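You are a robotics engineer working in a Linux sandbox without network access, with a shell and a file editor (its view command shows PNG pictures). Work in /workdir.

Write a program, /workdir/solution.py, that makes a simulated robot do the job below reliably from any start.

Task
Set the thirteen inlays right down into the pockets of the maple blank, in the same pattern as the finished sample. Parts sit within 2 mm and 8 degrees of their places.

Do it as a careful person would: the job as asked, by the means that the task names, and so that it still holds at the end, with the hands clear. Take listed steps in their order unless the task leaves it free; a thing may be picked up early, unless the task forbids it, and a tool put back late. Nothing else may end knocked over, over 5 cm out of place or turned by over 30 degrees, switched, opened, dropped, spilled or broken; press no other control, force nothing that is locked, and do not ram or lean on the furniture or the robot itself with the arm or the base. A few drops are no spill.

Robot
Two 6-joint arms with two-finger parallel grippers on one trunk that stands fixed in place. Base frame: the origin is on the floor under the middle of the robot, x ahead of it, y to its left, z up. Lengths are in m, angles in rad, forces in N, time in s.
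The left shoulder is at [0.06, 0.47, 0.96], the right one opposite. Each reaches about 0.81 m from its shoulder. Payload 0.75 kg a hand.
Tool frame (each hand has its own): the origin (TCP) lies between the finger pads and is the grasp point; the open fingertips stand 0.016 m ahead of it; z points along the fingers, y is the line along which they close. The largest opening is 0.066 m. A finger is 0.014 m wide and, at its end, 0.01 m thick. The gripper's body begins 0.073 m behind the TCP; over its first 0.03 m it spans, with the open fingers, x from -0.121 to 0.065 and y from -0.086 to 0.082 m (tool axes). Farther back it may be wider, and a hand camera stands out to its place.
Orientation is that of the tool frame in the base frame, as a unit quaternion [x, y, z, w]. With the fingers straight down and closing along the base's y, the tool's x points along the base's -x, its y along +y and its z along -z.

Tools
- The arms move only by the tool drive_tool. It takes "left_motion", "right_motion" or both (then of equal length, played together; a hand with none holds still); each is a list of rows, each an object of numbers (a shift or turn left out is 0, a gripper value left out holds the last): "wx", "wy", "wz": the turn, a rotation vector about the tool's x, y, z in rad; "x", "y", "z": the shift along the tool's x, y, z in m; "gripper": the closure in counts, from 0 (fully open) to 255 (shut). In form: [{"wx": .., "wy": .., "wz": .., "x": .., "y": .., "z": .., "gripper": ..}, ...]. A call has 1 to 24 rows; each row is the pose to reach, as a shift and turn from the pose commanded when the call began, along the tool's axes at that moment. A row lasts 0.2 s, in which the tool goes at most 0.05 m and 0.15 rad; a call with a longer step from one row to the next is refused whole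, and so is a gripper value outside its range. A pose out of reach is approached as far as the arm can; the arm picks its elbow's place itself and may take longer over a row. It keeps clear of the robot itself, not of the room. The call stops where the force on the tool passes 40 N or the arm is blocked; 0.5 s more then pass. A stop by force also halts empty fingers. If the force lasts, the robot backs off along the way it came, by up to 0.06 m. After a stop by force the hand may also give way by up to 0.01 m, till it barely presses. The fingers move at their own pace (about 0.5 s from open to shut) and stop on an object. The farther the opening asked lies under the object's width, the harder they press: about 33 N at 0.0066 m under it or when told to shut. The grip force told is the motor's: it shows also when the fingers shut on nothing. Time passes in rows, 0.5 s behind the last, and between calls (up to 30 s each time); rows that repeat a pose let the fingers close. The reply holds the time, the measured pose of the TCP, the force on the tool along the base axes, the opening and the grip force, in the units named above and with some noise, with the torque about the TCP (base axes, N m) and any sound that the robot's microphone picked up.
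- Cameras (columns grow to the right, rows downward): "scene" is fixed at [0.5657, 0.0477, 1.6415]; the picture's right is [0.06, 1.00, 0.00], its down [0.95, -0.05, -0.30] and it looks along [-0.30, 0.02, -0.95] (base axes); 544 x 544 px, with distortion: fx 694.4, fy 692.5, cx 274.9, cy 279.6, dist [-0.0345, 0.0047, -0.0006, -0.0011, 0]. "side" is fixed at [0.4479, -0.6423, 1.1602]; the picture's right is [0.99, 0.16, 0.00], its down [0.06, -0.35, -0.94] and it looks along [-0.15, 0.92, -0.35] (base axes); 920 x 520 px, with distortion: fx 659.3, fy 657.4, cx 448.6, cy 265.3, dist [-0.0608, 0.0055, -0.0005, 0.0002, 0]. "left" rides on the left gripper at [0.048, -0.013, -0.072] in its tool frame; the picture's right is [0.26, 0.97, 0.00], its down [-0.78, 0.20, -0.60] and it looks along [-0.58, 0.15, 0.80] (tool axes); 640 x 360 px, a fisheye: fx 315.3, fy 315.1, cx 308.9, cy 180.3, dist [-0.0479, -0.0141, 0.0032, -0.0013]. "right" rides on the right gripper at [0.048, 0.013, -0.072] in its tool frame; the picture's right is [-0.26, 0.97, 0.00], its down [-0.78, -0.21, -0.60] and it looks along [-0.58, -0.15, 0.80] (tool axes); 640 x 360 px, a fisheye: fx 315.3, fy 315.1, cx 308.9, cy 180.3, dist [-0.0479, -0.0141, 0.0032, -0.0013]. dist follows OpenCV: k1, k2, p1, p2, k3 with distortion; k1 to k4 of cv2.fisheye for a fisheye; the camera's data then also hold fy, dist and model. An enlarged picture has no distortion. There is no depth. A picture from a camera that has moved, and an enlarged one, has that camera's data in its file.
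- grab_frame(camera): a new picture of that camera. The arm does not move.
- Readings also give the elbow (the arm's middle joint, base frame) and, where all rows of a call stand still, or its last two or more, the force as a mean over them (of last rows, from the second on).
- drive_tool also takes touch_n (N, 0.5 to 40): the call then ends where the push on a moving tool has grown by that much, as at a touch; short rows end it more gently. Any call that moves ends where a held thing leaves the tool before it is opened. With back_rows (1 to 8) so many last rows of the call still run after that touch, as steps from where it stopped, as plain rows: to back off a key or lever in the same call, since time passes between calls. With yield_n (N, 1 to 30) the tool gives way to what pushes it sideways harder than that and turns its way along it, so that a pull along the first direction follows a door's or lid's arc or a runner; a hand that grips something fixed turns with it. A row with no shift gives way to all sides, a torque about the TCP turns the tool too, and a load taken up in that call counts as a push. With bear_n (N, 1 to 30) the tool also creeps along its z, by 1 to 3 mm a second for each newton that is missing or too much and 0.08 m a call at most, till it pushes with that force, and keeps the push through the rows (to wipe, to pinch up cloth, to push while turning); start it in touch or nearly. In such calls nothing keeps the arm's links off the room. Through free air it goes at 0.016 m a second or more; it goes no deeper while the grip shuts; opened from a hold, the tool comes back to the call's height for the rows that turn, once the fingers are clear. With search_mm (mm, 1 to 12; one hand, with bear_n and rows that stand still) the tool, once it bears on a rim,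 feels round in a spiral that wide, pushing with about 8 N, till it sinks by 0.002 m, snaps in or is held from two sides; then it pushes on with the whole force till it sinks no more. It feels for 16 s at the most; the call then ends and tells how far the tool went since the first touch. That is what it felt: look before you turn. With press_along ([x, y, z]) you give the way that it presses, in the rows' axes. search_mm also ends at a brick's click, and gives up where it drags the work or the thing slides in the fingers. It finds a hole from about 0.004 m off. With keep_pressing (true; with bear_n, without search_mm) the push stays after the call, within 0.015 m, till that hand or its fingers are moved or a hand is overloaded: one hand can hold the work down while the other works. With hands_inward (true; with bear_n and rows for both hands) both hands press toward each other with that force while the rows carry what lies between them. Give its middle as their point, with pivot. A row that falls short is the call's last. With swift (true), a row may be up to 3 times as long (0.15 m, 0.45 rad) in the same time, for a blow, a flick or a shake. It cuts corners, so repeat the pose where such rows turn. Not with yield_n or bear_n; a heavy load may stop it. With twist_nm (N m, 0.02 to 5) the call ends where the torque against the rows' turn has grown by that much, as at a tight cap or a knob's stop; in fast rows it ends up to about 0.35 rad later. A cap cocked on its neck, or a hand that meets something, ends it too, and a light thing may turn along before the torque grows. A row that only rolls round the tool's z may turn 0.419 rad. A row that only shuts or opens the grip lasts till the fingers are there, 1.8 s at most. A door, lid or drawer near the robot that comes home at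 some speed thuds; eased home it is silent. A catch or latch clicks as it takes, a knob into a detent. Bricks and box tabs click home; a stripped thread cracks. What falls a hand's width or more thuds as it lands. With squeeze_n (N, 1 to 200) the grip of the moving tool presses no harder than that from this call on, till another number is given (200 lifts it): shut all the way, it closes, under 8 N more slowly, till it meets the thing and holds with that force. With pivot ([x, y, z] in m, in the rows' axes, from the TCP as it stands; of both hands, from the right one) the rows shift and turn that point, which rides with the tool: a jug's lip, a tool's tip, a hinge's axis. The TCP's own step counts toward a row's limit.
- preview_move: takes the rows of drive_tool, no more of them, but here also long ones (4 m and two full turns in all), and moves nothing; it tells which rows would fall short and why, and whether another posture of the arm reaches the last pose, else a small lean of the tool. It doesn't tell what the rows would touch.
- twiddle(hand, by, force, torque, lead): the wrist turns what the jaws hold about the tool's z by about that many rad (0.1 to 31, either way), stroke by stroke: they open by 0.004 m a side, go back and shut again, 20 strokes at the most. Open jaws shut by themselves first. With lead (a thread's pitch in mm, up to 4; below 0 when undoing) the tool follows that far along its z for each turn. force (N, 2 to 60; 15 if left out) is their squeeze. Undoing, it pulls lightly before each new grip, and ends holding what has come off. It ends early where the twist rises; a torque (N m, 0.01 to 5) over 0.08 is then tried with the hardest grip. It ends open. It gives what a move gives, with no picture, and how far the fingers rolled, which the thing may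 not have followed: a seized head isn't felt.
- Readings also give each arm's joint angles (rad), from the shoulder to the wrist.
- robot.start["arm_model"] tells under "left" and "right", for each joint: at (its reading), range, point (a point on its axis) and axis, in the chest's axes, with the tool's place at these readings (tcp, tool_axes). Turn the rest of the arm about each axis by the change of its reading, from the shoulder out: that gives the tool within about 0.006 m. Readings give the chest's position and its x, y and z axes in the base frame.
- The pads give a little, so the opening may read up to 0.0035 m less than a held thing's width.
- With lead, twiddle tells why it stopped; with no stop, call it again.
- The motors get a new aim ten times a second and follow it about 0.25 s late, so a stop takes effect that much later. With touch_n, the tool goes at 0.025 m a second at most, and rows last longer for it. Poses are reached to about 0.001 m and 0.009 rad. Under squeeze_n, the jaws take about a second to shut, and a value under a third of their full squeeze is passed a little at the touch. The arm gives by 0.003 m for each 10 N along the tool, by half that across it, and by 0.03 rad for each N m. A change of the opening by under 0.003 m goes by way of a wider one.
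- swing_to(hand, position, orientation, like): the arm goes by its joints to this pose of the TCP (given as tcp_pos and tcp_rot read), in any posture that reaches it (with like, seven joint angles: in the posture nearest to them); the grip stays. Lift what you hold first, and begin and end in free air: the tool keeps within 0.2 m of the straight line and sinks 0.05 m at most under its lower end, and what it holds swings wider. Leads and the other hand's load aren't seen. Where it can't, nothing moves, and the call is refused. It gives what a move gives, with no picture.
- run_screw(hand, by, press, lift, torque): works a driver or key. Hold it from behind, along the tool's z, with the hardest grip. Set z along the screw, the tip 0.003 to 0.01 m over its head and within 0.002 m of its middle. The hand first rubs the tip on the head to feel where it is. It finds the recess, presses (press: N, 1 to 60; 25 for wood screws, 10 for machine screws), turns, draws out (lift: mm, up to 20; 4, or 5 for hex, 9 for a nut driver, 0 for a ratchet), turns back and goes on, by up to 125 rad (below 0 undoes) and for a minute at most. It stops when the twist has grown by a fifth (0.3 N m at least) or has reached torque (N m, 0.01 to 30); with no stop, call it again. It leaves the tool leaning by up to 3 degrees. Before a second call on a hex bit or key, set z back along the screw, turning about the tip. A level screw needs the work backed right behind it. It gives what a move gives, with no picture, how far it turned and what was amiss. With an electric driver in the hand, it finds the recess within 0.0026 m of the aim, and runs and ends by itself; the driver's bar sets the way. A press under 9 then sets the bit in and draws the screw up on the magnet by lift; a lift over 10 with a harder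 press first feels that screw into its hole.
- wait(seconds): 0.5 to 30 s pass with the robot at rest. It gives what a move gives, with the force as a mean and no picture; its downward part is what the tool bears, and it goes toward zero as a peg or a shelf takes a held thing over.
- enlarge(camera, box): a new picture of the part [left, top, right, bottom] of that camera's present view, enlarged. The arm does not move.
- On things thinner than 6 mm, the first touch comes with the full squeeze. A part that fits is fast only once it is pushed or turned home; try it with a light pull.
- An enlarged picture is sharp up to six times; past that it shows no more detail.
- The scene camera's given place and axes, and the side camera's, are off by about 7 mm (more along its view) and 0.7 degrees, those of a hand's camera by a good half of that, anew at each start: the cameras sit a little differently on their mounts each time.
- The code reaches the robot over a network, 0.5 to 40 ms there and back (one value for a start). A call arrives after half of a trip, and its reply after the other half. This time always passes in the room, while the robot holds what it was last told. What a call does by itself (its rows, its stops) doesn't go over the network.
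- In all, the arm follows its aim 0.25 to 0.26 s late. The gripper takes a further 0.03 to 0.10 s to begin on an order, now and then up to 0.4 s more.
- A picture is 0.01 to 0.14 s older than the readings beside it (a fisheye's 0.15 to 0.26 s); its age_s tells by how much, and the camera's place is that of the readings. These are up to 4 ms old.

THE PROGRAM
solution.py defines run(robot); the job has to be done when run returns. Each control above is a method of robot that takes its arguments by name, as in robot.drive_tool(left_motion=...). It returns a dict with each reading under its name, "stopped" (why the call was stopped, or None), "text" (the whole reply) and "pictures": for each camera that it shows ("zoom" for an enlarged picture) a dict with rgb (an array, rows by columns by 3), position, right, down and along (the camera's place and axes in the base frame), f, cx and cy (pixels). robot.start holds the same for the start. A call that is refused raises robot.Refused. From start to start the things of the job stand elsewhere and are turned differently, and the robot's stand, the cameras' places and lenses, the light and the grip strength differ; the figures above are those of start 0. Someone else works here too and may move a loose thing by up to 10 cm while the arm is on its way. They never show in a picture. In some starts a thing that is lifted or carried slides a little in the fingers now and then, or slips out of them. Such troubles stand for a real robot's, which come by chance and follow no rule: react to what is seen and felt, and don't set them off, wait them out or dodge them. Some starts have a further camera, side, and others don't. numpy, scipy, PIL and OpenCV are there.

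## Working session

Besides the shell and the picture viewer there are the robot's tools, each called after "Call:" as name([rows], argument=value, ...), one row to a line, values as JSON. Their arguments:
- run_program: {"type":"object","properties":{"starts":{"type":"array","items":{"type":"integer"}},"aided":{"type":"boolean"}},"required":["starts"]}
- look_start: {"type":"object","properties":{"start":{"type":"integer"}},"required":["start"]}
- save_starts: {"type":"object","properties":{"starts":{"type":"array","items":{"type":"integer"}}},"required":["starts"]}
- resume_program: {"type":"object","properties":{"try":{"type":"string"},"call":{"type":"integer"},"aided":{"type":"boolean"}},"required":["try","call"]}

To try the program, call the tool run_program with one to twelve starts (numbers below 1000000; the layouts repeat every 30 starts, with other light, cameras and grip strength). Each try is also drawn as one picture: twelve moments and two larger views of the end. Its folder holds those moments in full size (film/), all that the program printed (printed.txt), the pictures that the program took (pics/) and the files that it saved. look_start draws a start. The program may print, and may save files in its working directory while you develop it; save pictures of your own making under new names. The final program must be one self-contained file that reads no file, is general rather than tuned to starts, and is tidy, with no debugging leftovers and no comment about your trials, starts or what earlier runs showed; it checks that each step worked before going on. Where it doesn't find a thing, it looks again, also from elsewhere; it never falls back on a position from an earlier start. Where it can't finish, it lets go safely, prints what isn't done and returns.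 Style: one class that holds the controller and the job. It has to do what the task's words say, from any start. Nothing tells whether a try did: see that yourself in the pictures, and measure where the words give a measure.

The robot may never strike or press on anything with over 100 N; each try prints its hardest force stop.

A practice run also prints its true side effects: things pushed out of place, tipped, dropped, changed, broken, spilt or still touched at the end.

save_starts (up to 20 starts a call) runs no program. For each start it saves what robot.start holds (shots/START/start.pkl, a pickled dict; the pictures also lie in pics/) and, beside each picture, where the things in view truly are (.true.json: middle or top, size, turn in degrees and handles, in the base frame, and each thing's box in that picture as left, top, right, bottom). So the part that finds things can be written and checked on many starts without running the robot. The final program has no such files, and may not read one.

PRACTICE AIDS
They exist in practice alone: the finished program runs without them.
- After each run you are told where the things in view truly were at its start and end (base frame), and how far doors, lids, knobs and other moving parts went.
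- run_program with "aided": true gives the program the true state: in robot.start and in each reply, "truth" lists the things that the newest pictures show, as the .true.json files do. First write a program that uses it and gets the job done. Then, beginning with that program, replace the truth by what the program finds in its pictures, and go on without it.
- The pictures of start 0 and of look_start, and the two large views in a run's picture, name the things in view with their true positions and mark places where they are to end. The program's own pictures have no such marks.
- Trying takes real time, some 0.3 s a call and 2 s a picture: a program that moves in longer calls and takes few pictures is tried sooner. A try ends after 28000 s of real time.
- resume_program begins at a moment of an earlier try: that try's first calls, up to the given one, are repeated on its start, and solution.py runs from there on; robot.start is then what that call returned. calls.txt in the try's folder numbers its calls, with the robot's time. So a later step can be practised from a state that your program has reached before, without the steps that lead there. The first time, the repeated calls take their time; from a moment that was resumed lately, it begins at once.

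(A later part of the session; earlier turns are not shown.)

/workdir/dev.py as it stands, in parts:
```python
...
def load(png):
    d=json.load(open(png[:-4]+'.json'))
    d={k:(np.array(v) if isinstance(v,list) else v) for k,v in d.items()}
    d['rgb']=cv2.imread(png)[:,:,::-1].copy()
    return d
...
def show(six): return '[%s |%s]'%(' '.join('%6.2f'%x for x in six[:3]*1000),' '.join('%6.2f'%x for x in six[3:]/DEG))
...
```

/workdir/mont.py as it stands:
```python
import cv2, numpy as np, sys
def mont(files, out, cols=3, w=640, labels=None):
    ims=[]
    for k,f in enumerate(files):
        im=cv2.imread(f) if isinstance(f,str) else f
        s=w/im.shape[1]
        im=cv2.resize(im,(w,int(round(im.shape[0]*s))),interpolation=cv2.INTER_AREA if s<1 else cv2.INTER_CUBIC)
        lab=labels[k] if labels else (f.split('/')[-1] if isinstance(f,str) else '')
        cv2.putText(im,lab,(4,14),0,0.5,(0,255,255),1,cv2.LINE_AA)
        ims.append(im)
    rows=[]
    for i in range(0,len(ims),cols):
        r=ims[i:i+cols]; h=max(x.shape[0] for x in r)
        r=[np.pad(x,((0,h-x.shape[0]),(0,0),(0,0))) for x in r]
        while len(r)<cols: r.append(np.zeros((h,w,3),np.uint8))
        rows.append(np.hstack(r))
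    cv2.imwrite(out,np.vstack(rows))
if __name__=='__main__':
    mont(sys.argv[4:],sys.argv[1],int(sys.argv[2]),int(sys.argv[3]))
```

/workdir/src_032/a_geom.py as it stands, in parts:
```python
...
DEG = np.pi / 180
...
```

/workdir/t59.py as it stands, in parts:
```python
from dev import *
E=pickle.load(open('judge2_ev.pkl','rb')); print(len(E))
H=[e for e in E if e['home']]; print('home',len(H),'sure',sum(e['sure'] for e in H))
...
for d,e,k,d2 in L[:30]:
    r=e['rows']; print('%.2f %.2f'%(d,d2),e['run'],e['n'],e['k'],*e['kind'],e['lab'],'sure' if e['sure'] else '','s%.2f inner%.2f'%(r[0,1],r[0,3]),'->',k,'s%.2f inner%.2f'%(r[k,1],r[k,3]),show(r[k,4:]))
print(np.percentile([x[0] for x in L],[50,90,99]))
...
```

```bash
cd /workdir && cat > t60.py <<'E'
from dev import *
E=pickle.load(open('judge2_ev.pkl','rb'))
H=[e for e in E if e['home']]
print('low inner among home')
for e in sorted(H,key=lambda e:np.nan_to_num(e['rows'][0,3]))[:12]:
    r=e['rows']; print(e['run'],e['n'],e['k'],*e['kind'],e['lab'],'s%.2f inner%.2f'%(r[0,1],r[0,3]),show(r[0,4:]))
print('not home, natural runs')
for e in E:
    if not e['home'] and e['run'][:3] not in ('029','030'):
        r=e['rows']; sc=r[:,1]+0.4*np.nan_to_num(r[:,3]); k=sc.argmax()
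        print(e['run'][:3],e['run'][9:],e['n'],e['k'],*e['kind'],e['lab'],'s%.2f i%.2f'%(r[0,1],r[0,3]),'z%.1f t%.0f'%(r[0,6]*1e3,np.linalg.norm(r[0,7:])/DEG),'->',k,'s%.2f i%.2f'%(r[k,1],r[k,3]),re.sub(' +',' ',show(r[k,4:])) if r[k,1]>0.8 else '')
E
sed -i '1a import re' t60.py; python3 t60.py; grep -n -E "(HOME|PROUD|OUT|PRESSED) 4|MISHAP" runs/031_start341/log.txt runs/034_start310/log.txt | cut -c1-170
```

```text
low inner among home
031_start341 53 4 black bar HOME s0.84 inner0.04 [  0.10  -0.23   0.95 |  0.11   3.92   0.53]
034_start204 177 4 black bar HOME s0.84 inner0.12 [  0.02  -0.30   0.40 |  0.03  -1.34   0.29]
034_start204 82 4 black bar HOME s0.85 inner0.13 [ -0.01  -0.20  -0.16 | -0.02  -2.77   0.39]
029_start211 196 8 black bar HOME s0.97 inner0.65 [  0.04   0.03   0.41 | -0.70  -0.64  -0.71]
029_start211 121 8 black bar HOME s0.95 inner0.66 [  0.03   0.23   0.58 |  2.51  -0.81  -0.20]
029_start298 24 0 red arrow HOME s0.98 inner0.70 [ -0.09  -0.60   0.24 |  0.27   0.09   0.00]
031_start341 22 0 red arrow HOME s0.97 inner0.71 [ -0.23  -0.82   0.18 |  0.02  -0.20  -0.09]
028_start299 24 0 red arrow HOME s0.97 inner0.71 [ -0.15  -0.38   0.09 |  0.13   0.09  -0.01]
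034_start314 147 8 black bar HOME s0.98 inner0.71 [  0.02   0.01  -0.15 | -0.57   0.21  -0.44]
031_start341 61 3 purple diamond HOME s0.93 inner0.72 [ -0.15   0.21  -0.24 | -0.11  -0.09  -0.18]
029_start211 197 11 black dot HOME s0.97 inner0.72 [ -0.01   0.14  -0.22 |  0.21  -0.27  -0.01]
028_start294 126 0 red arrow HOME s0.97 inner0.72 [ -0.17  -0.41  -0.01 | -0.17  -0.13  -0.04]
not home, natural runs
027 288 56 4 black bar OUT s0.67 i0.04 z0.9 t8 -> 4 s0.69 i0.91 
027 288 57 4 black bar OUT s0.00 inan z-0.0 t0 -> 5 s0.84 i0.83 [ 0.55 -0.19 7.76 | -0.66 0.06 1.20]
027 288 58 4 black bar PROUD s0.91 i0.82 z5.3 t1 -> 0 s0.91 i0.82 [ 1.95 1.59 5.32 | 0.03 0.58 0.83]
027 288 60 4 black bar OUT s0.57 i0.09 z-0.3 t3 -> 2 s0.46 i0.70 
027 292 105 4 black bar OUT s0.72 i0.82 z3.1 t9 -> 4 s0.91 i0.85 [ 0.90 0.02 1.77 | -0.44 14.03 1.08]
027 292 106 4 black bar PROUD s0.91 i0.84 z2.8 t13 -> 4 s0.94 i0.84 [ 0.90 0.06 1.80 | -0.45 14.21 0.90]
027 292 108 4 black bar OUT s0.68 i0.54 z1.8 t8 -> 4 s0.86 i0.85 [ 0.73 -0.52 1.82 | 0.00 14.14 0.77]
027 292 109 4 black bar OUT s0.68 i0.56 z2.2 t9 -> 4 s0.85 i0.86 [ 0.73 -0.54 1.87 | 0.15 13.95 0.77]
027 292 151 5 red dot PROUD s0.96 i0.89 z0.2 t14 -> 3 s0.98 i0.91 [ -1.71 -0.00 2.01 | -2.39 -17.48 -0.37]
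028 298 111 9 purple diamond OUT s0.56 i0.55 z0.6 t16 -> 2 s0.91 i0.87 [ -0.04 0.30 0.76 |-13.05 -17.04 2.05]
028 298 112 9 purple diamond OUT s0.64 i0.47 z0.7 t16 -> 4 s0.91 i0.86 [ -1.44 -0.29 2.87 |-12.69 -18.95 1.13]
028 298 113 9 purple diamond PROUD s0.86 i0.64 z0.5 t14 -> 4 s0.89 i0.94 [ -1.17 0.48 2.38 |-10.70 -16.88 1.09]
028 298 115 9 purple diamond OUT s0.69 i0.34 z0.4 t12 -> 4 s0.89 i0.78 [ -1.69 0.23 2.65 |-12.08 -16.41 0.34]
028 298 139 3 purple diamond OUT s0.70 i0.73 z2.8 t21 -> 1 s0.78 i0.75 
028 298 140 3 purple diamond OUT s0.71 i0.33 z1.5 t7 -> 4 s0.95 i0.79 [ 1.05 0.25 1.94 |-11.92 18.14 0.21]
028 298 141 3 purple diamond OUT s0.67 i0.27 z3.1 t16 -> 1 s0.89 i0.77 [ -0.21 -0.20 2.72 |-15.05 15.14 -2.53]
028 307 32 2 teal bar PROUD s0.91 i0.00 z0.5 t8 -> 4 s0.95 i0.91 [ 0.71 -0.24 0.60 | -0.25 12.67 0.15]
028 307 34 2 teal bar PROUD s0.94 i0.85 z2.0 t14 -> 0 s0.94 i0.85 [ -0.29 0.49 2.00 | 0.69 13.90 -0.45]
028 307 36 2 teal bar PROUD s0.90 i0.86 z2.7 t14 -> 4 s0.92 i0.87 [ 0.51 -0.45 1.16 | -0.02 14.39 -0.67]
028 307 38 2 teal bar PROUD s0.88 i0.01 z0.9 t6 -> 4 s0.97 i0.95 [ 0.89 0.09 1.19 | 0.43 12.75 0.27]
028 307 59 5 red dot PROUD s0.93 i0.85 z2.1 t17 -> 2 s0.96 i0.84 [ 0.10 -0.89 1.86 | 16.28 9.16 1.46]
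028 307 61 5 red dot PROUD s0.81 i0.17 z2.1 t14 -> 4 s0.94 i0.84 [ 1.52 -0.07 1.47 | 6.13 21.51 -0.86]
028 307 85 7 red dot PROUD s0.93 i0.86 z-0.4 t18 -> 4 s0.96 i0.91 [ -2.10 -0.61 2.26 | 9.05 -19.83 1.41]
028 307 125 11 black dot OUT s0.17 i0.04 z2.0 t7 -> 4 s0.47 i0.27 
028 307 126 11 black dot OUT s0.38 i0.21 z-3.8 t5 -> 0 s0.38 i0.21 
028 307 127 11 black dot OUT s0.24 i0.18 z-0.8 t13 -> 2 s0.55 i0.48 
028 307 243 12 red arrow OUT s0.70 i0.09 z0.0 t1 -> 4 s0.91 i0.74 [ -2.09 0.50 1.75 | 1.76 -29.75 1.45]
028 307 244 12 red arrow OUT s0.74 i0.03 z-0.7 t6 -> 4 s0.87 i0.88 [ -2.54 0.36 1.09 | -0.51 -31.53 0.29]
028 307 245 12 red arrow OUT s0.75 i0.03 z-0.8 t6 -> 4 s0.87 i0.87 [ -2.38 0.27 0.84 | -0.40 -31.45 0.44]
028 307 246 12 red arrow OUT s0.53 i0.01 z-1.0 t5 -> 4 s0.60 i0.53 
028 307 258 12 red arrow PROUD s0.92 i0.84 z-0.1 t9 -> 0 s0.92 i0.84 [ -0.36 0.40 -0.12 | 0.17 -8.50 0.70]
028 314 91 7 red dot OUT s0.34 i0.31 z-0.6 t12 -> 2 s0.90 i0.68 [ -0.20 1.18 0.19 |-24.42 -9.58 1.47]
028 314 92 7 red dot OUT s0.28 i0.15 z1.2 t7 -> 2 s0.91 i0.36 [ -0.17 1.50 0.86 |-25.06 -8.48 1.31]
028 314 93 7 red dot OUT s0.74 i0.56 z-2.3 t13 -> 2 s0.93 i0.93 [ -0.56 0.41 -0.65 |-19.53 -7.20 0.99]
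028 314 161 7 red dot OUT s0.28 i0.09 z-2.1 t7 -> 4 s0.50 i0.35 
028 314 162 7 red dot OUT s0.17 i0.04 z1.6 t1 -> 2 s0.44 i0.08 
028 314 163 7 red dot OUT s0.84 i0.11 z-3.6 t5 -> 4 s0.86 i0.12 [ 0.04 1.25 -2.16 | -5.91 -16.49 -1.00]
031 333 55 1 black dot OUT s0.27 i0.13 z-0.9 t11 -> 1 s0.73 i0.16 
031 333 56 1 black dot OUT s0.72 i0.24 z1.3 t10 -> 1 s0.82 i0.16 [ 0.44 0.93 0.86 |-18.92 1.12 -0.19]
031 333 57 1 black dot OUT s0.31 i0.33 z-3.6 t7 -> 1 s0.38 i0.18 
031 333 155 0 red arrow OUT s0.46 i0.25 z1.9 t4 -> 3 s0.62 i0.66 
031 333 156 0 red arrow OUT s0.77 i0.00 z-0.3 t9 -> 2 s0.80 i0.01 [ -0.08 -0.66 -0.01 | 9.12 -0.84 1.09]
031 333 157 0 red arrow OUT s0.45 i0.03 z-0.1 t8 -> 4 s0.52 i0.01 
031 333 158 0 red arrow OUT s0.71 i0.01 z2.3 t7 -> 3 s0.75 i0.83 
031 338 137 7 red dot OUT s0.27 i0.11 z1.4 t12 -> 1 s0.87 i0.17 [ 0.03 -1.30 2.08 | 25.34 1.61 0.23]
031 338 138 7 red dot OUT s0.27 i0.12 z1.4 t9 -> 1 s0.93 i0.88 [ -0.01 -1.54 2.26 | 26.06 11.23 1.84]
031 338 139 7 red dot OUT s0.31 i0.09 z-1.9 t7 -> 1 s0.91 i0.13 [ 0.03 -1.08 1.67 | 24.32 2.17 0.28]
031 339 53 4 black bar OUT s0.51 i0.58 z3.1 t3 -> 5 s0.68 i0.89 
031 339 54 4 black bar OUT s0.86 i0.83 z6.7 t1 -> 0 s0.86 i0.83 [ 0.06 0.28 6.71 | -0.42 0.54 0.30]
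031 339 55 4 black bar OUT s0.49 i0.03 z2.7 t1 -> 5 s0.64 i0.93 
031 340 56 4 black bar OUT s0.93 i0.84 z2.5 t13 -> 4 s0.93 i0.85 [ 0.78 0.08 1.39 | -0.41 14.09 1.03]
031 340 57 4 black bar PROUD s0.92 i0.82 z2.6 t13 -> 4 s0.95 i0.84 [ 0.69 0.40 1.60 | 0.16 14.12 0.21]
031 340 59 4 black bar PROUD s0.87 i0.81 z2.8 t14 -> 4 s0.91 i0.85 [ 0.56 -0.63 1.77 | 0.06 14.62 0.42]
031 340 61 4 black bar OUT s0.93 i0.85 z2.7 t13 -> 4 s0.92 i0.86 [ 0.74 0.12 1.40 | -0.54 14.18 0.87]
031 341 49 4 black bar OUT s0.80 i0.01 z0.9 t7 -> 4 s0.94 i0.84 [ 0.83 -0.40 1.14 | -0.04 13.90 0.66]
031 341 50 4 black bar OUT s0.72 i0.77 z2.9 t9 -> 4 s0.96 i0.74 [ 0.56 0.31 1.01 | -0.60 14.39 0.33]
031 341 51 4 black bar PROUD s0.98 i0.67 z2.1 t13 -> 5 s0.98 i0.69 [ -0.38 -0.41 2.09 | -0.48 13.12 1.27]
031 341 127 4 black bar PROUD s0.88 i0.83 z2.7 t14 -> 4 s0.92 i0.86 [ 0.85 -0.28 1.70 | -0.46 14.88 0.52]
031 341 128 4 black bar OUT s0.74 i0.00 z1.5 t6 -> 4 s0.89 i0.85 [ 0.91 -0.39 1.56 | 0.39 13.96 0.73]
031 341 129 4 black bar PROUD s0.95 i0.77 z2.3 t13 -> 4 s0.95 i0.76 [ 0.83 0.04 1.30 | 0.50 13.66 0.52]
034 204 176 4 black bar OUT s0.72 i0.71 z1.3 t4 -> 4 s0.93 i0.94 [ 0.82 -0.48 1.56 | -0.18 14.33 0.17]
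034 310 53 4 black bar PROUD s0.88 i0.87 z2.6 t14 -> 5 s0.92 i0.81 [ -0.14 0.29 1.90 | 0.03 14.07 -0.14]
034 310 55 4 black bar PROUD s0.92 i0.78 z1.8 t14 -> 4 s0.92 i0.79 [ 0.15 0.93 1.10 | -0.05 14.67 -0.54]
034 310 57 4 black bar OUT s0.71 i0.03 z0.5 t6 -> 4 s0.91 i0.92 [ 0.86 0.04 1.09 | -0.46 14.90 -0.06]
034 310 58 4 black bar PROUD s0.88 i0.85 z2.4 t14 -> 4 s0.91 i0.89 [ 0.41 0.34 0.81 | -0.78 15.31 0.80]
034 340 22 2 teal bar OUT s0.72 i0.94 z0.1 t6 -> 3 s0.92 i0.92 [ -1.50 0.16 4.05 | 1.24 -13.71 0.51]
034 340 23 2 teal bar PROUD s0.95 i0.90 z2.3 t12 -> 0 s0.95 i0.90 [ -0.21 0.12 2.30 | -1.19 -12.27 0.47]
034 340 25 2 teal bar OUT s0.76 i0.91 z0.9 t10 -> 3 s0.94 i0.92 [ -1.38 0.49 3.94 | -0.05 -14.66 -0.75]
034 340 26 2 teal bar PROUD s0.93 i0.89 z2.2 t12 -> 5 s0.94 i0.89 [ -0.27 0.05 2.39 | -0.87 -11.38 0.14]
runs/031_start341/log.txt:124: 139   316   OUT 4 pic 49 s0.80 c0.99 n41 [-0.0 -0.3 0.9 |0.8 6.9 0.8]
runs/031_start341/log.txt:126: 141   322   OUT 4 pic 50 s0.72 c1.00 n46 [0.2 -0.1 2.8 |4.0 8.4 -1.0]
runs/031_start341/log.txt:128: 144   330   PROUD 4 pic 51 s0.98 c0.99 n48 [-0.3 -0.4 2.2 |-0.4 13.3 1.2]
runs/031_start341/log.txt:131: 151   347   PRESSED 4 (-1.6 -0.5 2.4)
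runs/031_start341/log.txt:133: 153   351   HOME 4 pic 53 s0.86 c0.98 n39 [0.1 -0.2 0.9 |-0.0 3.8 0.5]
runs/031_start341/log.txt:177: 204   474 MISHAP the teal lozenge is not under the hand
runs/031_start341/log.txt:334: 396   897   PROUD 4 pic 127 s0.88 c0.98 n61 [0.1 0.1 2.7 |0.2 13.9 0.5]
runs/031_start341/log.txt:337: 398   901   OUT 4 pic 128 s0.75 c0.98 n47 [-0.0 -0.4 1.5 |0.9 6.2 0.7]
runs/031_start341/log.txt:339: 400   907   PROUD 4 pic 129 s0.95 c1.00 n46 [0.2 -0.3 2.0 |0.8 12.4 0.5]
runs/031_start341/log.txt:342: 407   925   PRESSED 4 (-1.0 -0.1 2.2)
runs/031_start341/log.txt:344: 409   930   HOME 4 pic 131 s0.99 c1.00 n44 [-0.1 -0.0 0.0 |0.0 -0.2 0.2]
runs/034_start310/log.txt:133: 177   415   PROUD 4 pic 53 s0.87 c0.95 n53 [-0.2 0.0 2.5 |-0.6 14.1 0.5]
runs/034_start310/log.txt:136: 184   429   PRESSED 4 (-1.7 0.1 2.7)
runs/034_start310/log.txt:138: 186   433   PROUD 4 pic 55 s0.92 c1.00 n47 [-0.4 0.6 1.7 |0.4 13.5 -0.8]
runs/034_start310/log.txt:141: 192   446   PRESSED 4 (-2.0 0.6 1.8)
runs/034_start310/log.txt:143: 194   449   OUT 4 pic 57 s0.71 c0.87 n38 [0.0 0.0 0.4 |-0.2 6.6 0.1]
runs/034_start310/log.txt:145: 196   453   PROUD 4 pic 58 s0.89 c0.97 n53 [-0.2 -0.0 2.3 |-0.8 14.4 0.7]
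runs/034_start310/log.txt:146: 196   453 MISHAP the black bar does not sit in its pocket
runs/034_start310/log.txt:174: 229   531 MISHAP the right arm stopped: stopped in row 3 (right hand): the held thing left the tool; the commanded pose is now the measured
runs/034_start310/log.txt:202: 264   604 MISHAP the right arm stopped: stopped in row 1 (right hand): the held thing left the tool; the commanded pose is now the measured
runs/034_start310/log.txt:229: 293   662 MISHAP the fingers did not close on the black bar as they should
runs/034_start310/log.txt:372: 479  1071   HOME 4 pic 130 s0.92 c1.00 n41 [-0.0 -0.0 0.1 |0.9 -0.7 -0.1]
runs/034_start310/log.txt:497: 612  1341   HOME 4 pic 176 s0.93 c1.00 n42 [-0.0 -0.1 -0.1 |0.8 -0.9 -0.2]
```

```bash
cd /workdir; ls; wc -l src/*.py; grep -n "def " src/m_job.py
```

```text
bcand.py
bench.py
blist.py
bview.py
cands.log
cands.pkl
cands.py
cl.py
col.pkl
dev.py
drops.py
dry.py
dry2.py
dry3.py
ds.pkl
ds.py
ed.py
endpics.py
exp
final_026.py
final_032.py
hard.py
held_ds.pkl
held_ds.py
held_ev.pkl
held_ev.py
ins.py
judge.pkl
judge2.pkl
judge2_ev.pkl
kin.py
layouts.pkl
lg.sh
lint.py
mc.py
mc2.py
mc3.py
mk.sh
mont.py
outs.py
picks.py
pics
res.py
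runs
shots
slid.py
solution.py
spill.pkl
spill.py
src
src_023
src_025
src_026
src_028
src_030
src_032
src_old
src_old2
src_old3
start0
strays.pkl
stuck.py
stuck2.py
t1.py
t10.py
t11.py
t12.py
t13.py
t14.py
t15.py
t16.py
t17.py
t18.py
t19.py
t2.py
t20.py
t21.py
t22.py
t23.py
t24.py
t25.py
t26.py
t27.py
t28.py
t29.py
t3.py
t30.py
t31.py
t32.py
t33.py
t34.py
t35.py
t36.py
t37.py
t38.py
t39.py
t4.py
t40.py
t42.py
t43.py
t5.py
t50.py
t51.py
t52.py
t52b.py
t53.py
t54.py
t55.py
t56.py
t57.py
t58.py
t59.py
t6.py
t60.py
t7.py
t8.py
t9.py
tune.py
tune2.py
tune3.py
tune4.py
tune5.py
v.py
   200 src/a_geom.py
    43 src/b_things.py
   416 src/c_vision.py
   111 src/d_arm.py
   194 src/e_plan.py
  1232 src/m_job.py
  2196 total
27:    def __init__(self, robot):
44:    def call(self, control, **arguments):
50:    def take_readings(self, reply):
61:    def hand(self, arm):
65:    def posture(self, arm, hand):
69:    def effort(self, arm, hands):
73:    def blank(self):
76:    def doubt_blank(self, place_sd, turn_sd):
79:    def assume_blank(self, at):
83:    def seat(self, pocket):
86:    def mouth(self, pocket):
89:    def pocket_near(self, place):
92:    def set_inlay(self, pocket):
96:    def seated(self, pockets):
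100:    def fixtures(self):
107:    def room(self, without=None, filled=None):
119:    def floor_at(self, place):
129:    def send(self, arm, commands, opening=None, **options):
148:    def follow(self, arm, path, free=True, **options):
164:    def line(self, arm, end, step=8 * MM):
170:    def run_up(self, arm, hand):
176:    def settle(self, arm, hand, across, height=np.inf):
185:    def withdraw(self, arm, distance, **options):
188:    def level_way(self, arm, maps, points, start, end):
205:    def detour(self, arm, start, end):
213:    def travel(self, arm, hand, **options):
230:    def park(self, arm):
244:    def park_both(self):
248:    def set_fingers(self, arm, opening, **options):
251:    def widest_opening(self, maps, hand, width, choices):
258:    def look(self, arm, target, width):
273:    def view(self, target, distance, width, arms=None, heading=None, lean=10 * DEG):
294:    def overview(self):
321:    def follow_blank(self, picture):
331:    def sweep(self, targets):
337:    def find_own_fingertips(self, arm):
348:    def fit_blank(self, arm, picture, pocket, reach=4 * MM, guess=None):
363:        def edges_for(at):
366:        def fitted(share):
381:    def learn(self, arm, spot, surprise, information):
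396:    def sight_blank(self, arm, pocket, search, turn_range):
403:    def find_blank(self):
421:    def calibrate(self, arm):
438:    def find_sample(self, picture):
452:    def read_sample(self, picture):
464:    def learn_pattern(self):
465:        def targets():
479:    def kind(self, pocket):
482:    def find_board(self, picture):
492:    def ground(self, picture, pixel):
509:    def rest_on_floor(self, inlay, eye):
523:    def note_inlays(self, picture, near=None, radius=np.inf):
525:        def ground(pixel):
537:    def presume(self, colour, shape, at, support):
543:    def forget(self, inlay):
546:    def setbacks_with(self, inlay):
550:    def candidates(self, kind):
557:    def lacking(self):
563:    def survey(self, overview):
573:    def search(self):
586:    def rate(self, maps, arm, hands, widths, extra, ceilings=np.inf):
600:    def best_hand(self, maps, hands, tolls, width, extra):
609:    def deliveries(self, maps, arm, shape, grasps, goals, known=None):
627:    def best_pick(self, maps, shape, at, onward):
645:    def resting_places(self, maps, shape, lying=None, cost=0.0):
665:    def seat_goals(self, pocket):
675:    def plan(self, inlay, pocket):
689:    def clearing(self, inlay):
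696:    def blocking_neighbour(self, inlay):
706:    def order_pockets(self):
708:        def cost(pocket, filled):
722:    def next_task(self):
740:    def open_pockets(self):
745:    def inspect(self, inlay, plan):
771:    def fathom(self, inlay):
778:    def refit_loose(self, arm, picture, inlay, reach):
797:    def track(self, arm, inlay, reach):
803:    def pick(self, inlay, plan):
828:    def refit_held(self, arm, picture):
835:        def worth(fit):
852:    def best_delivery(self, arm, goals):
859:    def let_go(self, arm):
865:    def set_down(self, arm, end=None):
884:    def lay_aside(self, inlay):
889:    def slide_blank(self, near, across):
915:    def make_room(self, inlay, pocket, plan):
931:    def off_seat(self, arm, pocket):
935:    def sight_pocket(self, arm, pocket, reach, clear=True):
945:    def require_blank(self, arm, picture, pocket, reach):
949:    def choose_hook(self, arm, way, tried):
963:    def enter(self, arm, way, hook, aim):
983:    def press(self, arm, hand, depths, sway=0.0, drag=np.zeros(3)):
999:    def insert(self, arm, pocket, end):
1029:    def judge(self, picture, pocket):
1043:    def rim_is_bare(self, picture, pocket):
1054:    def check(self, pockets, heading):
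1062:    def press_home(self, pocket, at):
1078:    def confirm(self, pocket):
1095:    def review(self):
1107:    def take(self, inlay, pocket, plan):
1122:    def fill(self, pocket, inlay, plan):
1138:    def stray(self):
1143:    def clear_blank(self, inlay):
1158:    def free_hands(self):
1168:    def prepare(self):
1179:    def advance(self):
1205:    def note(self, trouble):
1208:    def run(self):
1219:    def leave(self):
1231:def run(robot):
```

```bash
cd /workdir; sed -n 780,1230p src/m_job.py
```

```text
        slack, bottom = 0.4 * reach, -np.inf
        if on_blank(inlay):
            at, pocket = inverse(self.blank) @ inlay.pose, self.pocket_near(inlay.pose[:3, 3])
            block(picture, [(SOLIDS[inlay.shape], inlay.pose)])
            if self.fit_blank(arm, picture, pocket, 4 * MM):
                inlay.pose, slack = self.blank @ at, 0.6 * MM
            picture.bodies[-1:], bottom = self.seated(self.done), BLANK_HEIGHT - 1 * MM
        variance = inlay.variance + in_frame(scatter([slack, slack, 0], [0, 0, 1.5 * DEG]), inlay.pose[:3, :3])
        fit = refit_inlay(picture, inlay, inlay.pose, variance, reach, bottom)
        if fit.support < 0.65:
            starts = [shift(*aside, 0) @ inlay.pose for aside in ((0, 0), *ring(0.6 * reach, 6))]
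            fit = max([fit] + [refit_inlay(picture, inlay, start, variance, 0, bottom) for start in starts],
                      key=lambda other: other.merit)
        if fit.support > 0.5:
            inlay.pose, inlay.variance = fit.pose, fit.variance
        return fit.support > 0.5

    def track(self, arm, inlay, reach):
        """Looks at the inlay that the hand is about to take, and corrects its pose."""
        picture = self.look(arm, inlay.pose[:3, 3], 0.11 if on_blank(inlay) else 0.06)
        if not self.refit_loose(arm, picture, inlay, reach):
            raise Mishap(f'the {name(inlay)} is not under the hand')

    def pick(self, inlay, plan):
        """Comes down over an inlay by sight, grips it and lifts it."""
        if np.isinf(plan.cost):
            raise Mishap(f'the {name(inlay)} cannot be reached')
        arm, relative = plan.arm, inverse(inlay.pose) @ plan.hand
        opening = self.widest_opening(self.room(inlay), plan.hand, plan.width, np.array([8, 11, 14]) * MM)
        self.travel(arm, backed_off(plan.hand, 16 * MM), opening=opening)
        self.track(arm, inlay, 6 * MM)
        self.settle(arm, backed_off(inlay.pose @ relative, 9 * MM), 2 * MM)
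        for _ in range(3):
            self.settle(arm, inlay.pose @ relative, 1.6 * MM, 0.8 * MM)
            self.track(arm, inlay, 3 * MM)
            miss = gap(inlay.pose @ relative, self.hand(arm))
            if np.linalg.norm(miss[:2]) < 2.2 * MM and abs(miss[2]) < 1.2 * MM:
                break
        self.set_fingers(arm, 0, squeeze_n=SQUEEZE)
        if abs(arm.opening + PAD_GIVE - plan.width) > 2.2 * MM:
            self.set_fingers(arm, max(opening, arm.opening + 6 * MM))
            raise Mishap(f'the fingers did not close on the {name(inlay)} as they should')
        in_pads = twist(inverse(self.hand(arm)) @ inlay.pose @ plan.spin @ plan.grasp) * [1, 0, 1, 0, 1, 0]
        at = untwist(in_pads) @ inverse(plan.grasp)
        arm.held = Record(colour=inlay.colour, shape=inlay.shape, width=plan.width, at=at, gripped=at, first=at)
        self.forget(inlay)
        self.withdraw(arm, 12 * MM)

    def refit_held(self, arm, picture):
        """Measures how the inlay sits in the fingers, where it may have slid or turned; returns whether it is seen."""
        held, hand = arm.held, self.hand(arm)
        variance = scatter([1 * MM, 0.2 * MM, 1 * MM], [0.7 * DEG, 1.5 * DEG, 1.5 * DEG])
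        variance = in_frame(variance, held.gripped[:3, :3])
        sight = unit((held.at[:3, 3] - arm.mount[:3, 3]) * [1, 0, 1])

        def worth(fit):
            """A fit's merit less a price for turning and, as a dot's size tells little, for a dot's depth."""
            change = gap(held.gripped, inverse(hand) @ fit.pose)
            depth = abs(change[:3] @ sight) * (held.shape == 'dot')
            return fit.merit - fit.count * (0.9 * np.linalg.norm(change[3:]) + 50 * depth)

        fit = refit_inlay(picture, held, hand @ held.gripped, variance, 0)
        if fit.support < 0.7 or np.linalg.norm(gap(hand @ held.gripped, fit.pose)[:3]) > 1.2 * MM:
            guesses = [hand @ moved(held.gripped, np.r_[sight * ahead * MM, 0, angle * DEG, 0])
                       for ahead in (0, 4, -4) for angle in (0, 10, -10, 22, -22)]
            slid = max((refit_inlay(picture, held, guess, 9 * variance, 7 * MM) for guess in guesses), key=worth)
            if worth(slid) > worth(fit) + 0.1 * fit.count and slid.support > 0.6:
                fit, held.gripped = slid, inverse(hand) @ slid.pose
        if fit.support > 0.45:
            held.at = inverse(hand) @ fit.pose
        return fit.support > 0.45

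    def best_delivery(self, arm, goals):
        """The cheapest way to bring the inlay, as it sits in the fingers now, to one of the goals."""
        held = arm.held
        grasp = Record(hands=inverse(held.at)[None], widths=np.array([held.width]))
        ways = self.deliveries(self.room(), arm, held.shape, grasp, goals)
        return Record(cost=ways.costs[0], end=ways.poses[0], goal=ways.goals[0])

    def let_go(self, arm):
        """Opens the fingers as far as there is room, and lifts the hand off."""
        width, arm.held = max(arm.held.width, arm.opening), None
        self.set_fingers(arm, self.widest_opening(self.room(), self.hand(arm), width, np.array([3, 5, 8, 12]) * MM))
        self.withdraw(arm, 14 * MM)

    def set_down(self, arm, end=None):
        """Sets the held inlay down in that pose, or else wherever that is easy."""
        held = arm.held
        if end is None:
            way = self.best_delivery(arm, self.resting_places(self.room(), held.shape))
            end = way.end
            if np.isinf(way.cost):
                spot = self.resting_places(self.room(), held.shape)[0].at[:3, 3]
                end = leaning(spot, -np.arctan2(SHOULDERS[arm.side][1], spot[0]), 0.3) @ held.at
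                end = laid(held.shape, end, self.floor_at(spot) + 3 * MM)
        floor, hand, self.unchecked = lowest(held.shape, end), end @ inverse(held.at), None
        self.travel(arm, shift(0, 0, 18 * MM) @ hand)
        self.refit_held(arm, self.look(arm, carry(self.hand(arm), held.at[:3, 3]), 0.06))
        hand = laid(held.shape, hand @ held.at, floor) @ inverse(held.at)
        self.settle(arm, shift(0, 0, 4 * MM) @ hand, 2 * MM)
        self.follow(arm, self.line(arm, shift(0, 0, -1 * MM) @ hand, 2 * MM), free=False)
        self.let_go(arm)
        return self.presume(held.colour, held.shape, end, 0.7)

    def lay_aside(self, inlay):
        plan = self.clearing(inlay)
        self.pick(inlay, plan)
        self.set_down(plan.arm, plan.end)

    def slide_blank(self, near, across):
        """Takes the blank by its sides, near a point if it can, and slides it across the bench by this much."""
        width, along = np.ptp(BLANK_TOP[:, 0]), carry(inverse(self.blank), near)[1]
        grips = np.array([leaning([0, y, -8 * MM], heading, lean) for y in np.arange(-6, 7) * 26 * MM
                          for heading in (-np.pi / 2, np.pi / 2) for lean in np.arange(-6, 9) * 6 * DEG])
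        arm, hand = self.best_hand(self.room(), self.blank @ grips, 8 * np.abs(grips[:, 1, 3] - along / 2),
                                   width + 4 * MM, 12 * MM)
        relative, pocket = inverse(self.blank) @ hand, self.pocket_near(hand[:3, 3])
        self.travel(arm, shift(0, 0, 24 * MM) @ hand, opening=width + 18 * MM)
        self.require_blank(arm, self.look(arm, hand[:3, 3], 0.14), pocket, 5 * MM)
        self.settle(arm, self.blank @ relative, 2 * MM)
        try:
            self.set_fingers(arm, 0, squeeze_n=SQUEEZE)
            start, way = self.hand(arm), self.blank[:3, 0]
            if abs(arm.opening + PAD_GIVE - width) > 3 * MM:
                raise Mishap('the fingers did not close on the blank as they should')
            end = shift(way * (across + np.sign(across) * SLIDING_LAG)) @ start
            self.follow(arm, self.line(arm, end, 3 * MM), free=False)
            self.assume_blank(shift(way * (gap(start, self.hand(arm))[:3] @ way)) @ self.blank)
        finally:
            self.set_fingers(arm, width + 18 * MM)
        self.withdraw(arm, 25 * MM)
        self.overview()
        if not self.sight_blank(arm, pocket, 0.03, 8 * DEG):
            raise Mishap('the blank is not where it was slid to')

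    def make_room(self, inlay, pocket, plan):
        """Slides the blank a little if that frees an inlay which it hems in; returns whether it did."""
        bystanders = [carry(other.pose, SOLIDS[other.shape].corners) for other in self.loose
                      if not on_blank(other) and (other is inlay or not self.setbacks_with(other))]
        maps = height_maps(bystanders + [carry(self.sample, SAMPLE_BODY.corners)])
        blank, options = self.blank, [(plan.cost - 1.5, 0.0)]
        for across in BLANK_SLIDES - carry(inverse(self.bench), blank[:3, 3])[0]:
            passed = np.array([blank @ shift(across * share, 0, -6 * MM) for share in (0.5, 1)])
            if abs(across) > 10 * MM and intrusion(maps, passed, BASE_EDGES.points)[1].max() <= 0:
                self.state[24:26] = passed[1, :2, 3]
                options.append((self.plan(inlay, pocket).cost + 30 * abs(across), across))
        self.state[24:26], across = blank[:2, 3], min(options, key=lambda option: option[0])[1]
        if across:
            self.slide_blank(inlay.pose[:3, 3], across)
        return bool(across)

    def off_seat(self, arm, pocket):
        """How far the held inlay's lower face is from the pocket's floor."""
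        return foot(self.hand(arm) @ arm.held.at) - foot(self.seat(pocket))

    def sight_pocket(self, arm, pocket, reach, clear=True):
        """Measures the blank and, if it is clear of that, the held inlay; returns how far it is from its seat."""
        held = arm.held
        picture = self.look(arm, carry(self.hand(arm), held.at[:3, 3]) - self.off_seat(arm, pocket) / 2, 0.125)
        if clear and not self.refit_held(arm, picture):
            raise Mishap(f'the {name(held)} is not seen in the fingers')
        block(picture, [(SOLIDS[held.shape], self.hand(arm) @ held.at)])
        self.require_blank(arm, picture, pocket, reach)
        return self.off_seat(arm, pocket)

    def require_blank(self, arm, picture, pocket, reach):
        if not any(self.fit_blank(arm, picture, pocket, span) for span in (reach, 3 * reach)):
            raise Mishap('the blank is not where it was')

    def choose_hook(self, arm, way, tried):
        """The corner to enter by: one toward the arm, for which the hand has room, and not one that has just failed."""
        held, goal = arm.held, way.goal
        seat, grip = self.seat(goal.pocket), inverse(goal.at) @ way.end @ inverse(held.at)
        away = outward(arm.side, seat) @ seat[:3, :3]
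        hooks = HOOKS[held.shape] + [Record(tilt=goal.tilt, down=np.zeros(3), pull=np.zeros(3), cost=2)]
        poses = np.vstack([way_in(held.shape, hook, goal.tilt, 0, [1, 6, 13]) for hook in hooks])
        hands = seat @ shift(2 * MM * UP) @ poses @ grip
        costs = self.rate(self.room(), arm, hands, np.full(len(hands), held.width), 0)
        costs = [0.5 * min(cost, 50) + hook.cost + 0.6 * (hook.down + unit(hook.pull)) @ away + (hook.pull @ away > 0)
                 + 0.7 * sum(hook.down @ other.down > 0.9 for other in tried)
                 for hook, cost in zip(hooks, costs.reshape(-1, 3).max(1))]
        return hooks[np.argmin(costs)]

    def enter(self, arm, way, hook, aim):
        """Holds the inlay over its pocket by sight, and leads it in with a little twisting of the wrist."""
        held, pocket = arm.held, way.goal.pocket
        spin = inverse(way.goal.at) @ way.end
        poses = way_in(held.shape, hook, way.goal.tilt, aim @ self.seat(pocket)[:3, :3]) @ spin
        hands = self.seat(pocket) @ poses @ inverse(held.at)
        for _ in range(3):
            self.follow(arm, self.line(arm, backed_off(hands[0], 3 * MM))[:-1] + self.run_up(arm, hands[0]))
            self.sight_pocket(arm, pocket, 4 * MM)
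            hands = self.seat(pocket) @ poses @ inverse(held.at)
            if np.linalg.norm(gap(hands[0], self.hand(arm))[:3]) < 3.5 * MM:
                break
        path, rows = np.array([self.posture(arm, hand) for hand in hands]), np.arange(len(hands))
        descent = path[7] - path[1]
        run_up = np.sign(descent) * np.maximum(0.01 - np.abs(descent), 0) * [1, 0, 1, 0, 0, 0]
        path -= np.outer(np.interp(rows, [1, 4.5], [1, 0]), run_up)
        path[:, 5] += np.interp(rows, [6, 7, 19, 21], [0, 2.5, 2.5, 0]) * DEG * np.where(rows % 4 < 2, 1, -1)
        self.follow(arm, path, free=False)
        self.doubt_blank(1 * MM, 0.3 * DEG)

    def press(self, arm, hand, depths, sway=0.0, drag=np.zeros(3)):
        """Presses down from a pose by these depths in turn, swaying, twisting and at last dragging; then eases off."""
        away = outward(arm.side, hand)
        radius, path = (hand[:3, 3] - SHOULDERS[arm.side]) @ away, []
        for k, depth in enumerate(depths):
            aside = drag * np.clip(3 * k / len(depths) - 1.3, 0, 1) - SLIDE * max(depth, 0) * away
            joints = self.posture(arm, shift(aside - depth * UP) @ hand)
            size = np.clip(min(k, len(depths) - 2 - k) / 2, 0, 1)
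            joints[0] += size * sway / radius * np.sin(k * np.pi / 3)
            joints[5] += size * 3 * DEG * (1 if k % 4 < 2 else -1)
            path.append(joints)
        self.follow(arm, path, free=False)
        self.send(arm, [self.posture(arm, shift(0, 0, -2 * MM) @ self.hand(arm)) - SAG] * 2)
        arm.direction = np.zeros(6)
        self.doubt_blank(1 * MM, 0.3 * DEG)

    def insert(self, arm, pocket, end):
        """Brings the held inlay into its pocket and lets it go there; each miss corrects the aim of the next try."""
        held, aim, tried = arm.held, -1.5 * MM * outward(arm.side, end), []
        self.travel(arm, shift(0, 0, POCKET_DEPTH + 14 * MM) @ end @ inverse(held.at))
        for leeway in np.minimum(1.3 + 0.5 * np.arange(MOST_TRIES), 3) * MM:
            self.sight_pocket(arm, pocket, 5 * MM)
            way = self.best_delivery(arm, self.seat_goals(pocket))
            if way.cost > 12 or np.linalg.norm(gap(held.first, held.at)[3:]) > 14 * DEG:
                raise Mishap(f'the {name(held)} sits badly in the fingers')
            if np.linalg.norm(gap(self.hand(arm) @ held.at, way.end)[3:]) > 0.5:
                self.travel(arm, shift(0, 0, POCKET_DEPTH + 14 * MM) @ way.end @ inverse(held.at))
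            tried.append(self.choose_hook(arm, way, tried))
            last, self.unchecked = inverse(self.seat(pocket)) @ way.end, pocket
            deep = 1.7 * MM + 0.6 * (foot(way.end) - foot(self.seat(pocket)))[2]
            self.enter(arm, way, tried[-1], aim)
            off = self.sight_pocket(arm, pocket, 4 * MM, clear=False)
            aside, slid = np.linalg.norm(off[:2]), np.linalg.norm(gap(held.first, held.at)[:3])
            if (off[2] > deep or aside > 1.3 * MM or slid > 2.5 * MM) and off[2] < POCKET_DEPTH and aside < 2.3 * MM:
                self.press(arm, shift(0, 0, 2 * MM) @ self.seat(pocket) @ last @ inverse(held.at),
                           np.linspace(2, 7, 20) * MM, 1.8 * MM)
                off, deep = self.sight_pocket(arm, pocket, 4 * MM, clear=False), deep + 1.3 * MM
            if off[2] < deep and np.linalg.norm(off[:2]) < leeway:
                return self.let_go(arm)
            aim = aim - 0.35 * off * [1, 1, 0]
            aim *= min(1, 3.5 * MM / np.linalg.norm(aim))
            self.withdraw(arm, 15 * MM)
        raise Mishap(f'the {name(held)} does not go into its pocket')

    # ------------------------------------------------------------ checking the work

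    def judge(self, picture, pocket):
        """How the right inlay sits in a pocket, by a picture in which the blank has been fitted."""
        seat, (colour, shape), bodies = self.seat(pocket), self.kind(pocket), picture.bodies
        picture.bodies = [(solid, at) for solid, at in bodies if np.linalg.norm(at[:3, 3] - seat[:3, 3]) > 5 * MM]
        picture.bodies += self.seated(self.done - {pocket})
        variance = scatter([0.5 * MM, 0.5 * MM, 3 * MM], [5 * DEG, 5 * DEG, 2 * DEG])
        fit = refit_inlay(picture, Record(colour=colour, shape=shape), seat, variance, 3 * MM, BLANK_HEIGHT + 1 * MM)
        picture.bodies, off = bodies, gap(seat, fit.pose)
        aside, tilt = np.linalg.norm(off[:2]), np.linalg.norm(off[3:])
        near = fit.support > 0.8 and fit.coloured > 0.5 and aside < 2.5 * MM and -1.2 * MM < off[2] < 6 * MM
        home = near and aside < 1 * MM and off[2] < 1.2 * MM and tilt < 4 * DEG
        return Record(home=home, surely_home=home and self.rim_is_bare(picture, pocket), pose=fit.pose,
                      proud=near and not home and tilt < 20 * DEG)

    def rim_is_bare(self, picture, pocket):
        """Whether wood shows all round a set inlay; one that stands on the rim can look set from one side."""
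        shape, at = POCKETS[pocket]
        rim = carry(self.blank @ at, flat_edges(grown(OUTLINES[shape], 2.5 * MM), 0, 0).points)
        rim = rim[~hidden(rim, picture.at[:3, 3], self.seated(self.done | {pocket}) + picture.bodies, 0.8 * MM)]
        if not len(rim):
            return False
        light, tint = (sample(image, pixels(picture, rim)) for image in
                       (picture.light, paint(picture, self.colours[pocket])))
        return ((light < 0.6 * np.percentile(light, 80)) | (tint > 0.5)).sum() < 8

    def check(self, pockets, heading):
        """Looks slantwise at neighbouring pockets, from this heading, and judges each."""
        middle = pockets[len(pockets) // 2]
        arm, picture = self.view(self.seat(middle)[:3, 3], 0.135, 0.12, heading=heading, lean=25 * DEG)
        block(picture, self.seated(set(pockets) - self.done))
        self.require_blank(arm, picture, middle, 4 * MM)
        return [self.judge(picture, k) for k in pockets]

    def press_home(self, pocket, at):
        """Presses with the shut fingertips on an inlay that stands proud; one on the rim is dragged off it."""
        top = carry(self.seat(pocket), THICKNESS / 2 * UP)
        astray = (foot(at) - foot(self.seat(pocket))) * [1, 1, 0]
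        hands = np.array([leaning(top, heading, lean) @ shift(-PAD_HALF_WIDTH * np.sign(lean), 0, 0)
                          for heading, lean in zip(HEADINGS, LEANS)])
        arm, hand = self.best_hand(self.room(filled=[]), hands, 0.1 * HEADINGS ** 2, 0, 0)
        relative = inverse(self.blank) @ hand
        self.travel(arm, shift(0, 0, 16 * MM) @ self.blank @ relative, opening=0, squeeze_n=SQUEEZE)
        self.fit_blank(arm, self.look(arm, top, 0.14), pocket, 5 * MM)
        hand = shift(0, 0, 3 * MM) @ self.blank @ relative
        self.settle(arm, shift(0, 0, 5 * MM) @ hand, 1.5 * MM)
        self.press(arm, hand, np.minimum(np.linspace(-3, 12, 22), 8) * MM,
                   drag=-2 * astray * (np.linalg.norm(astray) > 1.4 * MM))
        self.withdraw(arm, 14 * MM)

    def confirm(self, pocket):
        """Looks, and presses if need be, till an inlay is right down; otherwise it counts as loose again."""
        self.done.discard(pocket)
        homes, misses, self.unchecked = 0, 0, None
        for heading in (0, 0.7, -0.7, 0.35):
            verdict, = self.check([pocket], heading)
            homes, misses = (homes + 1) * verdict.home, misses + (not verdict.home and not verdict.proud)
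            if verdict.surely_home or homes == 2:
                return self.done.add(pocket)
            if misses == 3 or heading == 0.35:
                break
            if verdict.proud:
                self.press_home(pocket, verdict.pose)
        colour, shape = self.kind(pocket)
        self.presume(colour, shape, shift(0, 0, 3 * MM) @ self.seat(pocket), 0.4)
        raise Mishap(f'the {colour} {shape} does not sit in its pocket')

    def review(self):
        """Looks over all the inlays that have been set, and sees to those that are no longer right down."""
        for group in ((0, 1, 2), (3, 4, 5), (6,), (7, 8, 9), (10, 11, 12)):
            pockets = [k for k in group if k in self.done and k not in self.reviewed]
            for pocket, verdict in zip(pockets, self.check(pockets, -0.3) if pockets else ()):
                if not verdict.surely_home:
                    self.failures[pocket] += 1
                    self.confirm(pocket)
                self.reviewed.add(pocket)

    # ------------------------------------------------------------ the whole job

    def take(self, inlay, pocket, plan):
        """Has a close look at an inlay and takes it up; returns the plan by which it did so."""
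        try:
            inlay = self.inspect(inlay, plan)
            plan = self.plan(inlay, pocket)
            hemmed_in = plan.cost > AWKWARD and self.setbacks_with(inlay) and not on_blank(inlay)
            if hemmed_in and self.make_room(inlay, pocket, plan):
                inlay = self.inspect(inlay, self.plan(inlay, pocket))
                plan = self.plan(inlay, pocket)
            self.pick(inlay, plan)
        except Mishap:
            self.setbacks.append(inlay)
            raise
        return plan

    def fill(self, pocket, inlay, plan):
        """Takes an inlay to its pocket, by way of a resting place where it has to be gripped anew."""
        for _ in range(4):
            plan = self.take(inlay, pocket, plan)
            if plan.goal.pocket is not None:
                self.reviewed.clear()
                self.failures[pocket] += 1
                self.insert(plan.arm, pocket, plan.end)
                self.confirm(pocket)
                self.failures[pocket] -= 1
                self.searches = 0
                return
            inlay = self.set_down(plan.arm, plan.end)
        self.failures[pocket] += 1
        raise Mishap(f'the {name(inlay)} cannot be turned the right way')

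    def stray(self):
        """A loose inlay that lies on the blank and is worth a try, if there is one."""
        return next((inlay for k in self.open_pockets() for inlay in self.candidates(self.kind(k))[0]
                     if on_blank(inlay) and self.setbacks_with(inlay) < MOST_SETBACKS / 2), None)

    def clear_blank(self, inlay):
        """Takes a stray inlay off the blank; a neighbour that hems it in is taken out first."""
        try:
            inlay = self.inspect(inlay, self.clearing(inlay))
            pocket = self.blocking_neighbour(inlay)
            if pocket is not None:
                self.done.remove(pocket)
                self.unchecked = pocket
                self.lay_aside(self.set_inlay(pocket))
                inlay = self.inspect(inlay, self.clearing(inlay))
            self.lay_aside(inlay)
        except Mishap:
            self.setbacks.append(inlay)
            raise

    def free_hands(self):
        """Lifts the hands clear, and sets down what they still hold."""
        for arm in self.arms.values():
            if arm.held and arm.opening < 3 * MM:
                arm.held = None
            if not arm.parked and arm.command is not None:
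                self.withdraw(arm, 20 * MM, opening=None if arm.held else arm.opening + 4 * MM)
            if arm.held:
                self.set_down(arm)

    def prepare(self):
        """Finds the blank, measures the arms against it, and reads the pattern."""
        self.find_blank()
        for arm in self.arms.values():
            self.calibrate(arm)
        if np.linalg.norm(gap(self.bench, self.blank)[:2]) < 25 * MM:
            self.bench = self.blank
        overview = self.learn_pattern()
        self.order_pockets()
        self.survey(overview)

    def advance(self):
        """Does the next step of the job; returns whether there was one."""
        if self.troubled:
            self.free_hands()
            if self.unchecked is not None:
                self.confirm(self.unchecked)
            if self.earlier:
                self.survey(self.overview())
            self.troubled = False
        if not self.earlier:
            self.prepare()
        stray = self.stray()
        if stray:
            self.clear_blank(stray)
            return True
        task = self.next_task()
        if task.cost > OUT_OF_TURN and self.lacking() and self.searches < min(task.cost / 6, MOST_SEARCHES):
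            self.search()
        elif np.isfinite(task.cost):
            self.fill(task.pocket, task.inlay, task.plan)
        elif self.done - self.reviewed:
            self.review()
        else:
            return False
        return True

    def note(self, trouble):
        print(f'Looking again: {trouble}.')

    def run(self):
        mishaps = 0
        while mishaps < (MOST_MISHAPS if self.earlier else 4):
            try:
                if not self.advance():
                    break
            except Mishap as trouble:
                self.note(trouble)
                mishaps, self.troubled = mishaps + 1, True
        self.leave()

    def leave(self):
        """Takes the hands away and tells how far the job has got."""
        for step in (self.free_hands, self.free_hands, self.park_both):
            try:
                step()
            except Mishap as trouble:
                self.note(trouble)
        missing = [f'{self.colours[k] or "the"} {POCKETS[k][0]} (pocket {k + 1} from the right)'
                   for k in range(len(POCKETS)) if k not in self.done]
        print('Not set: ' + ', '.join(missing) if missing else 'All thirteen inlays are set.')
```

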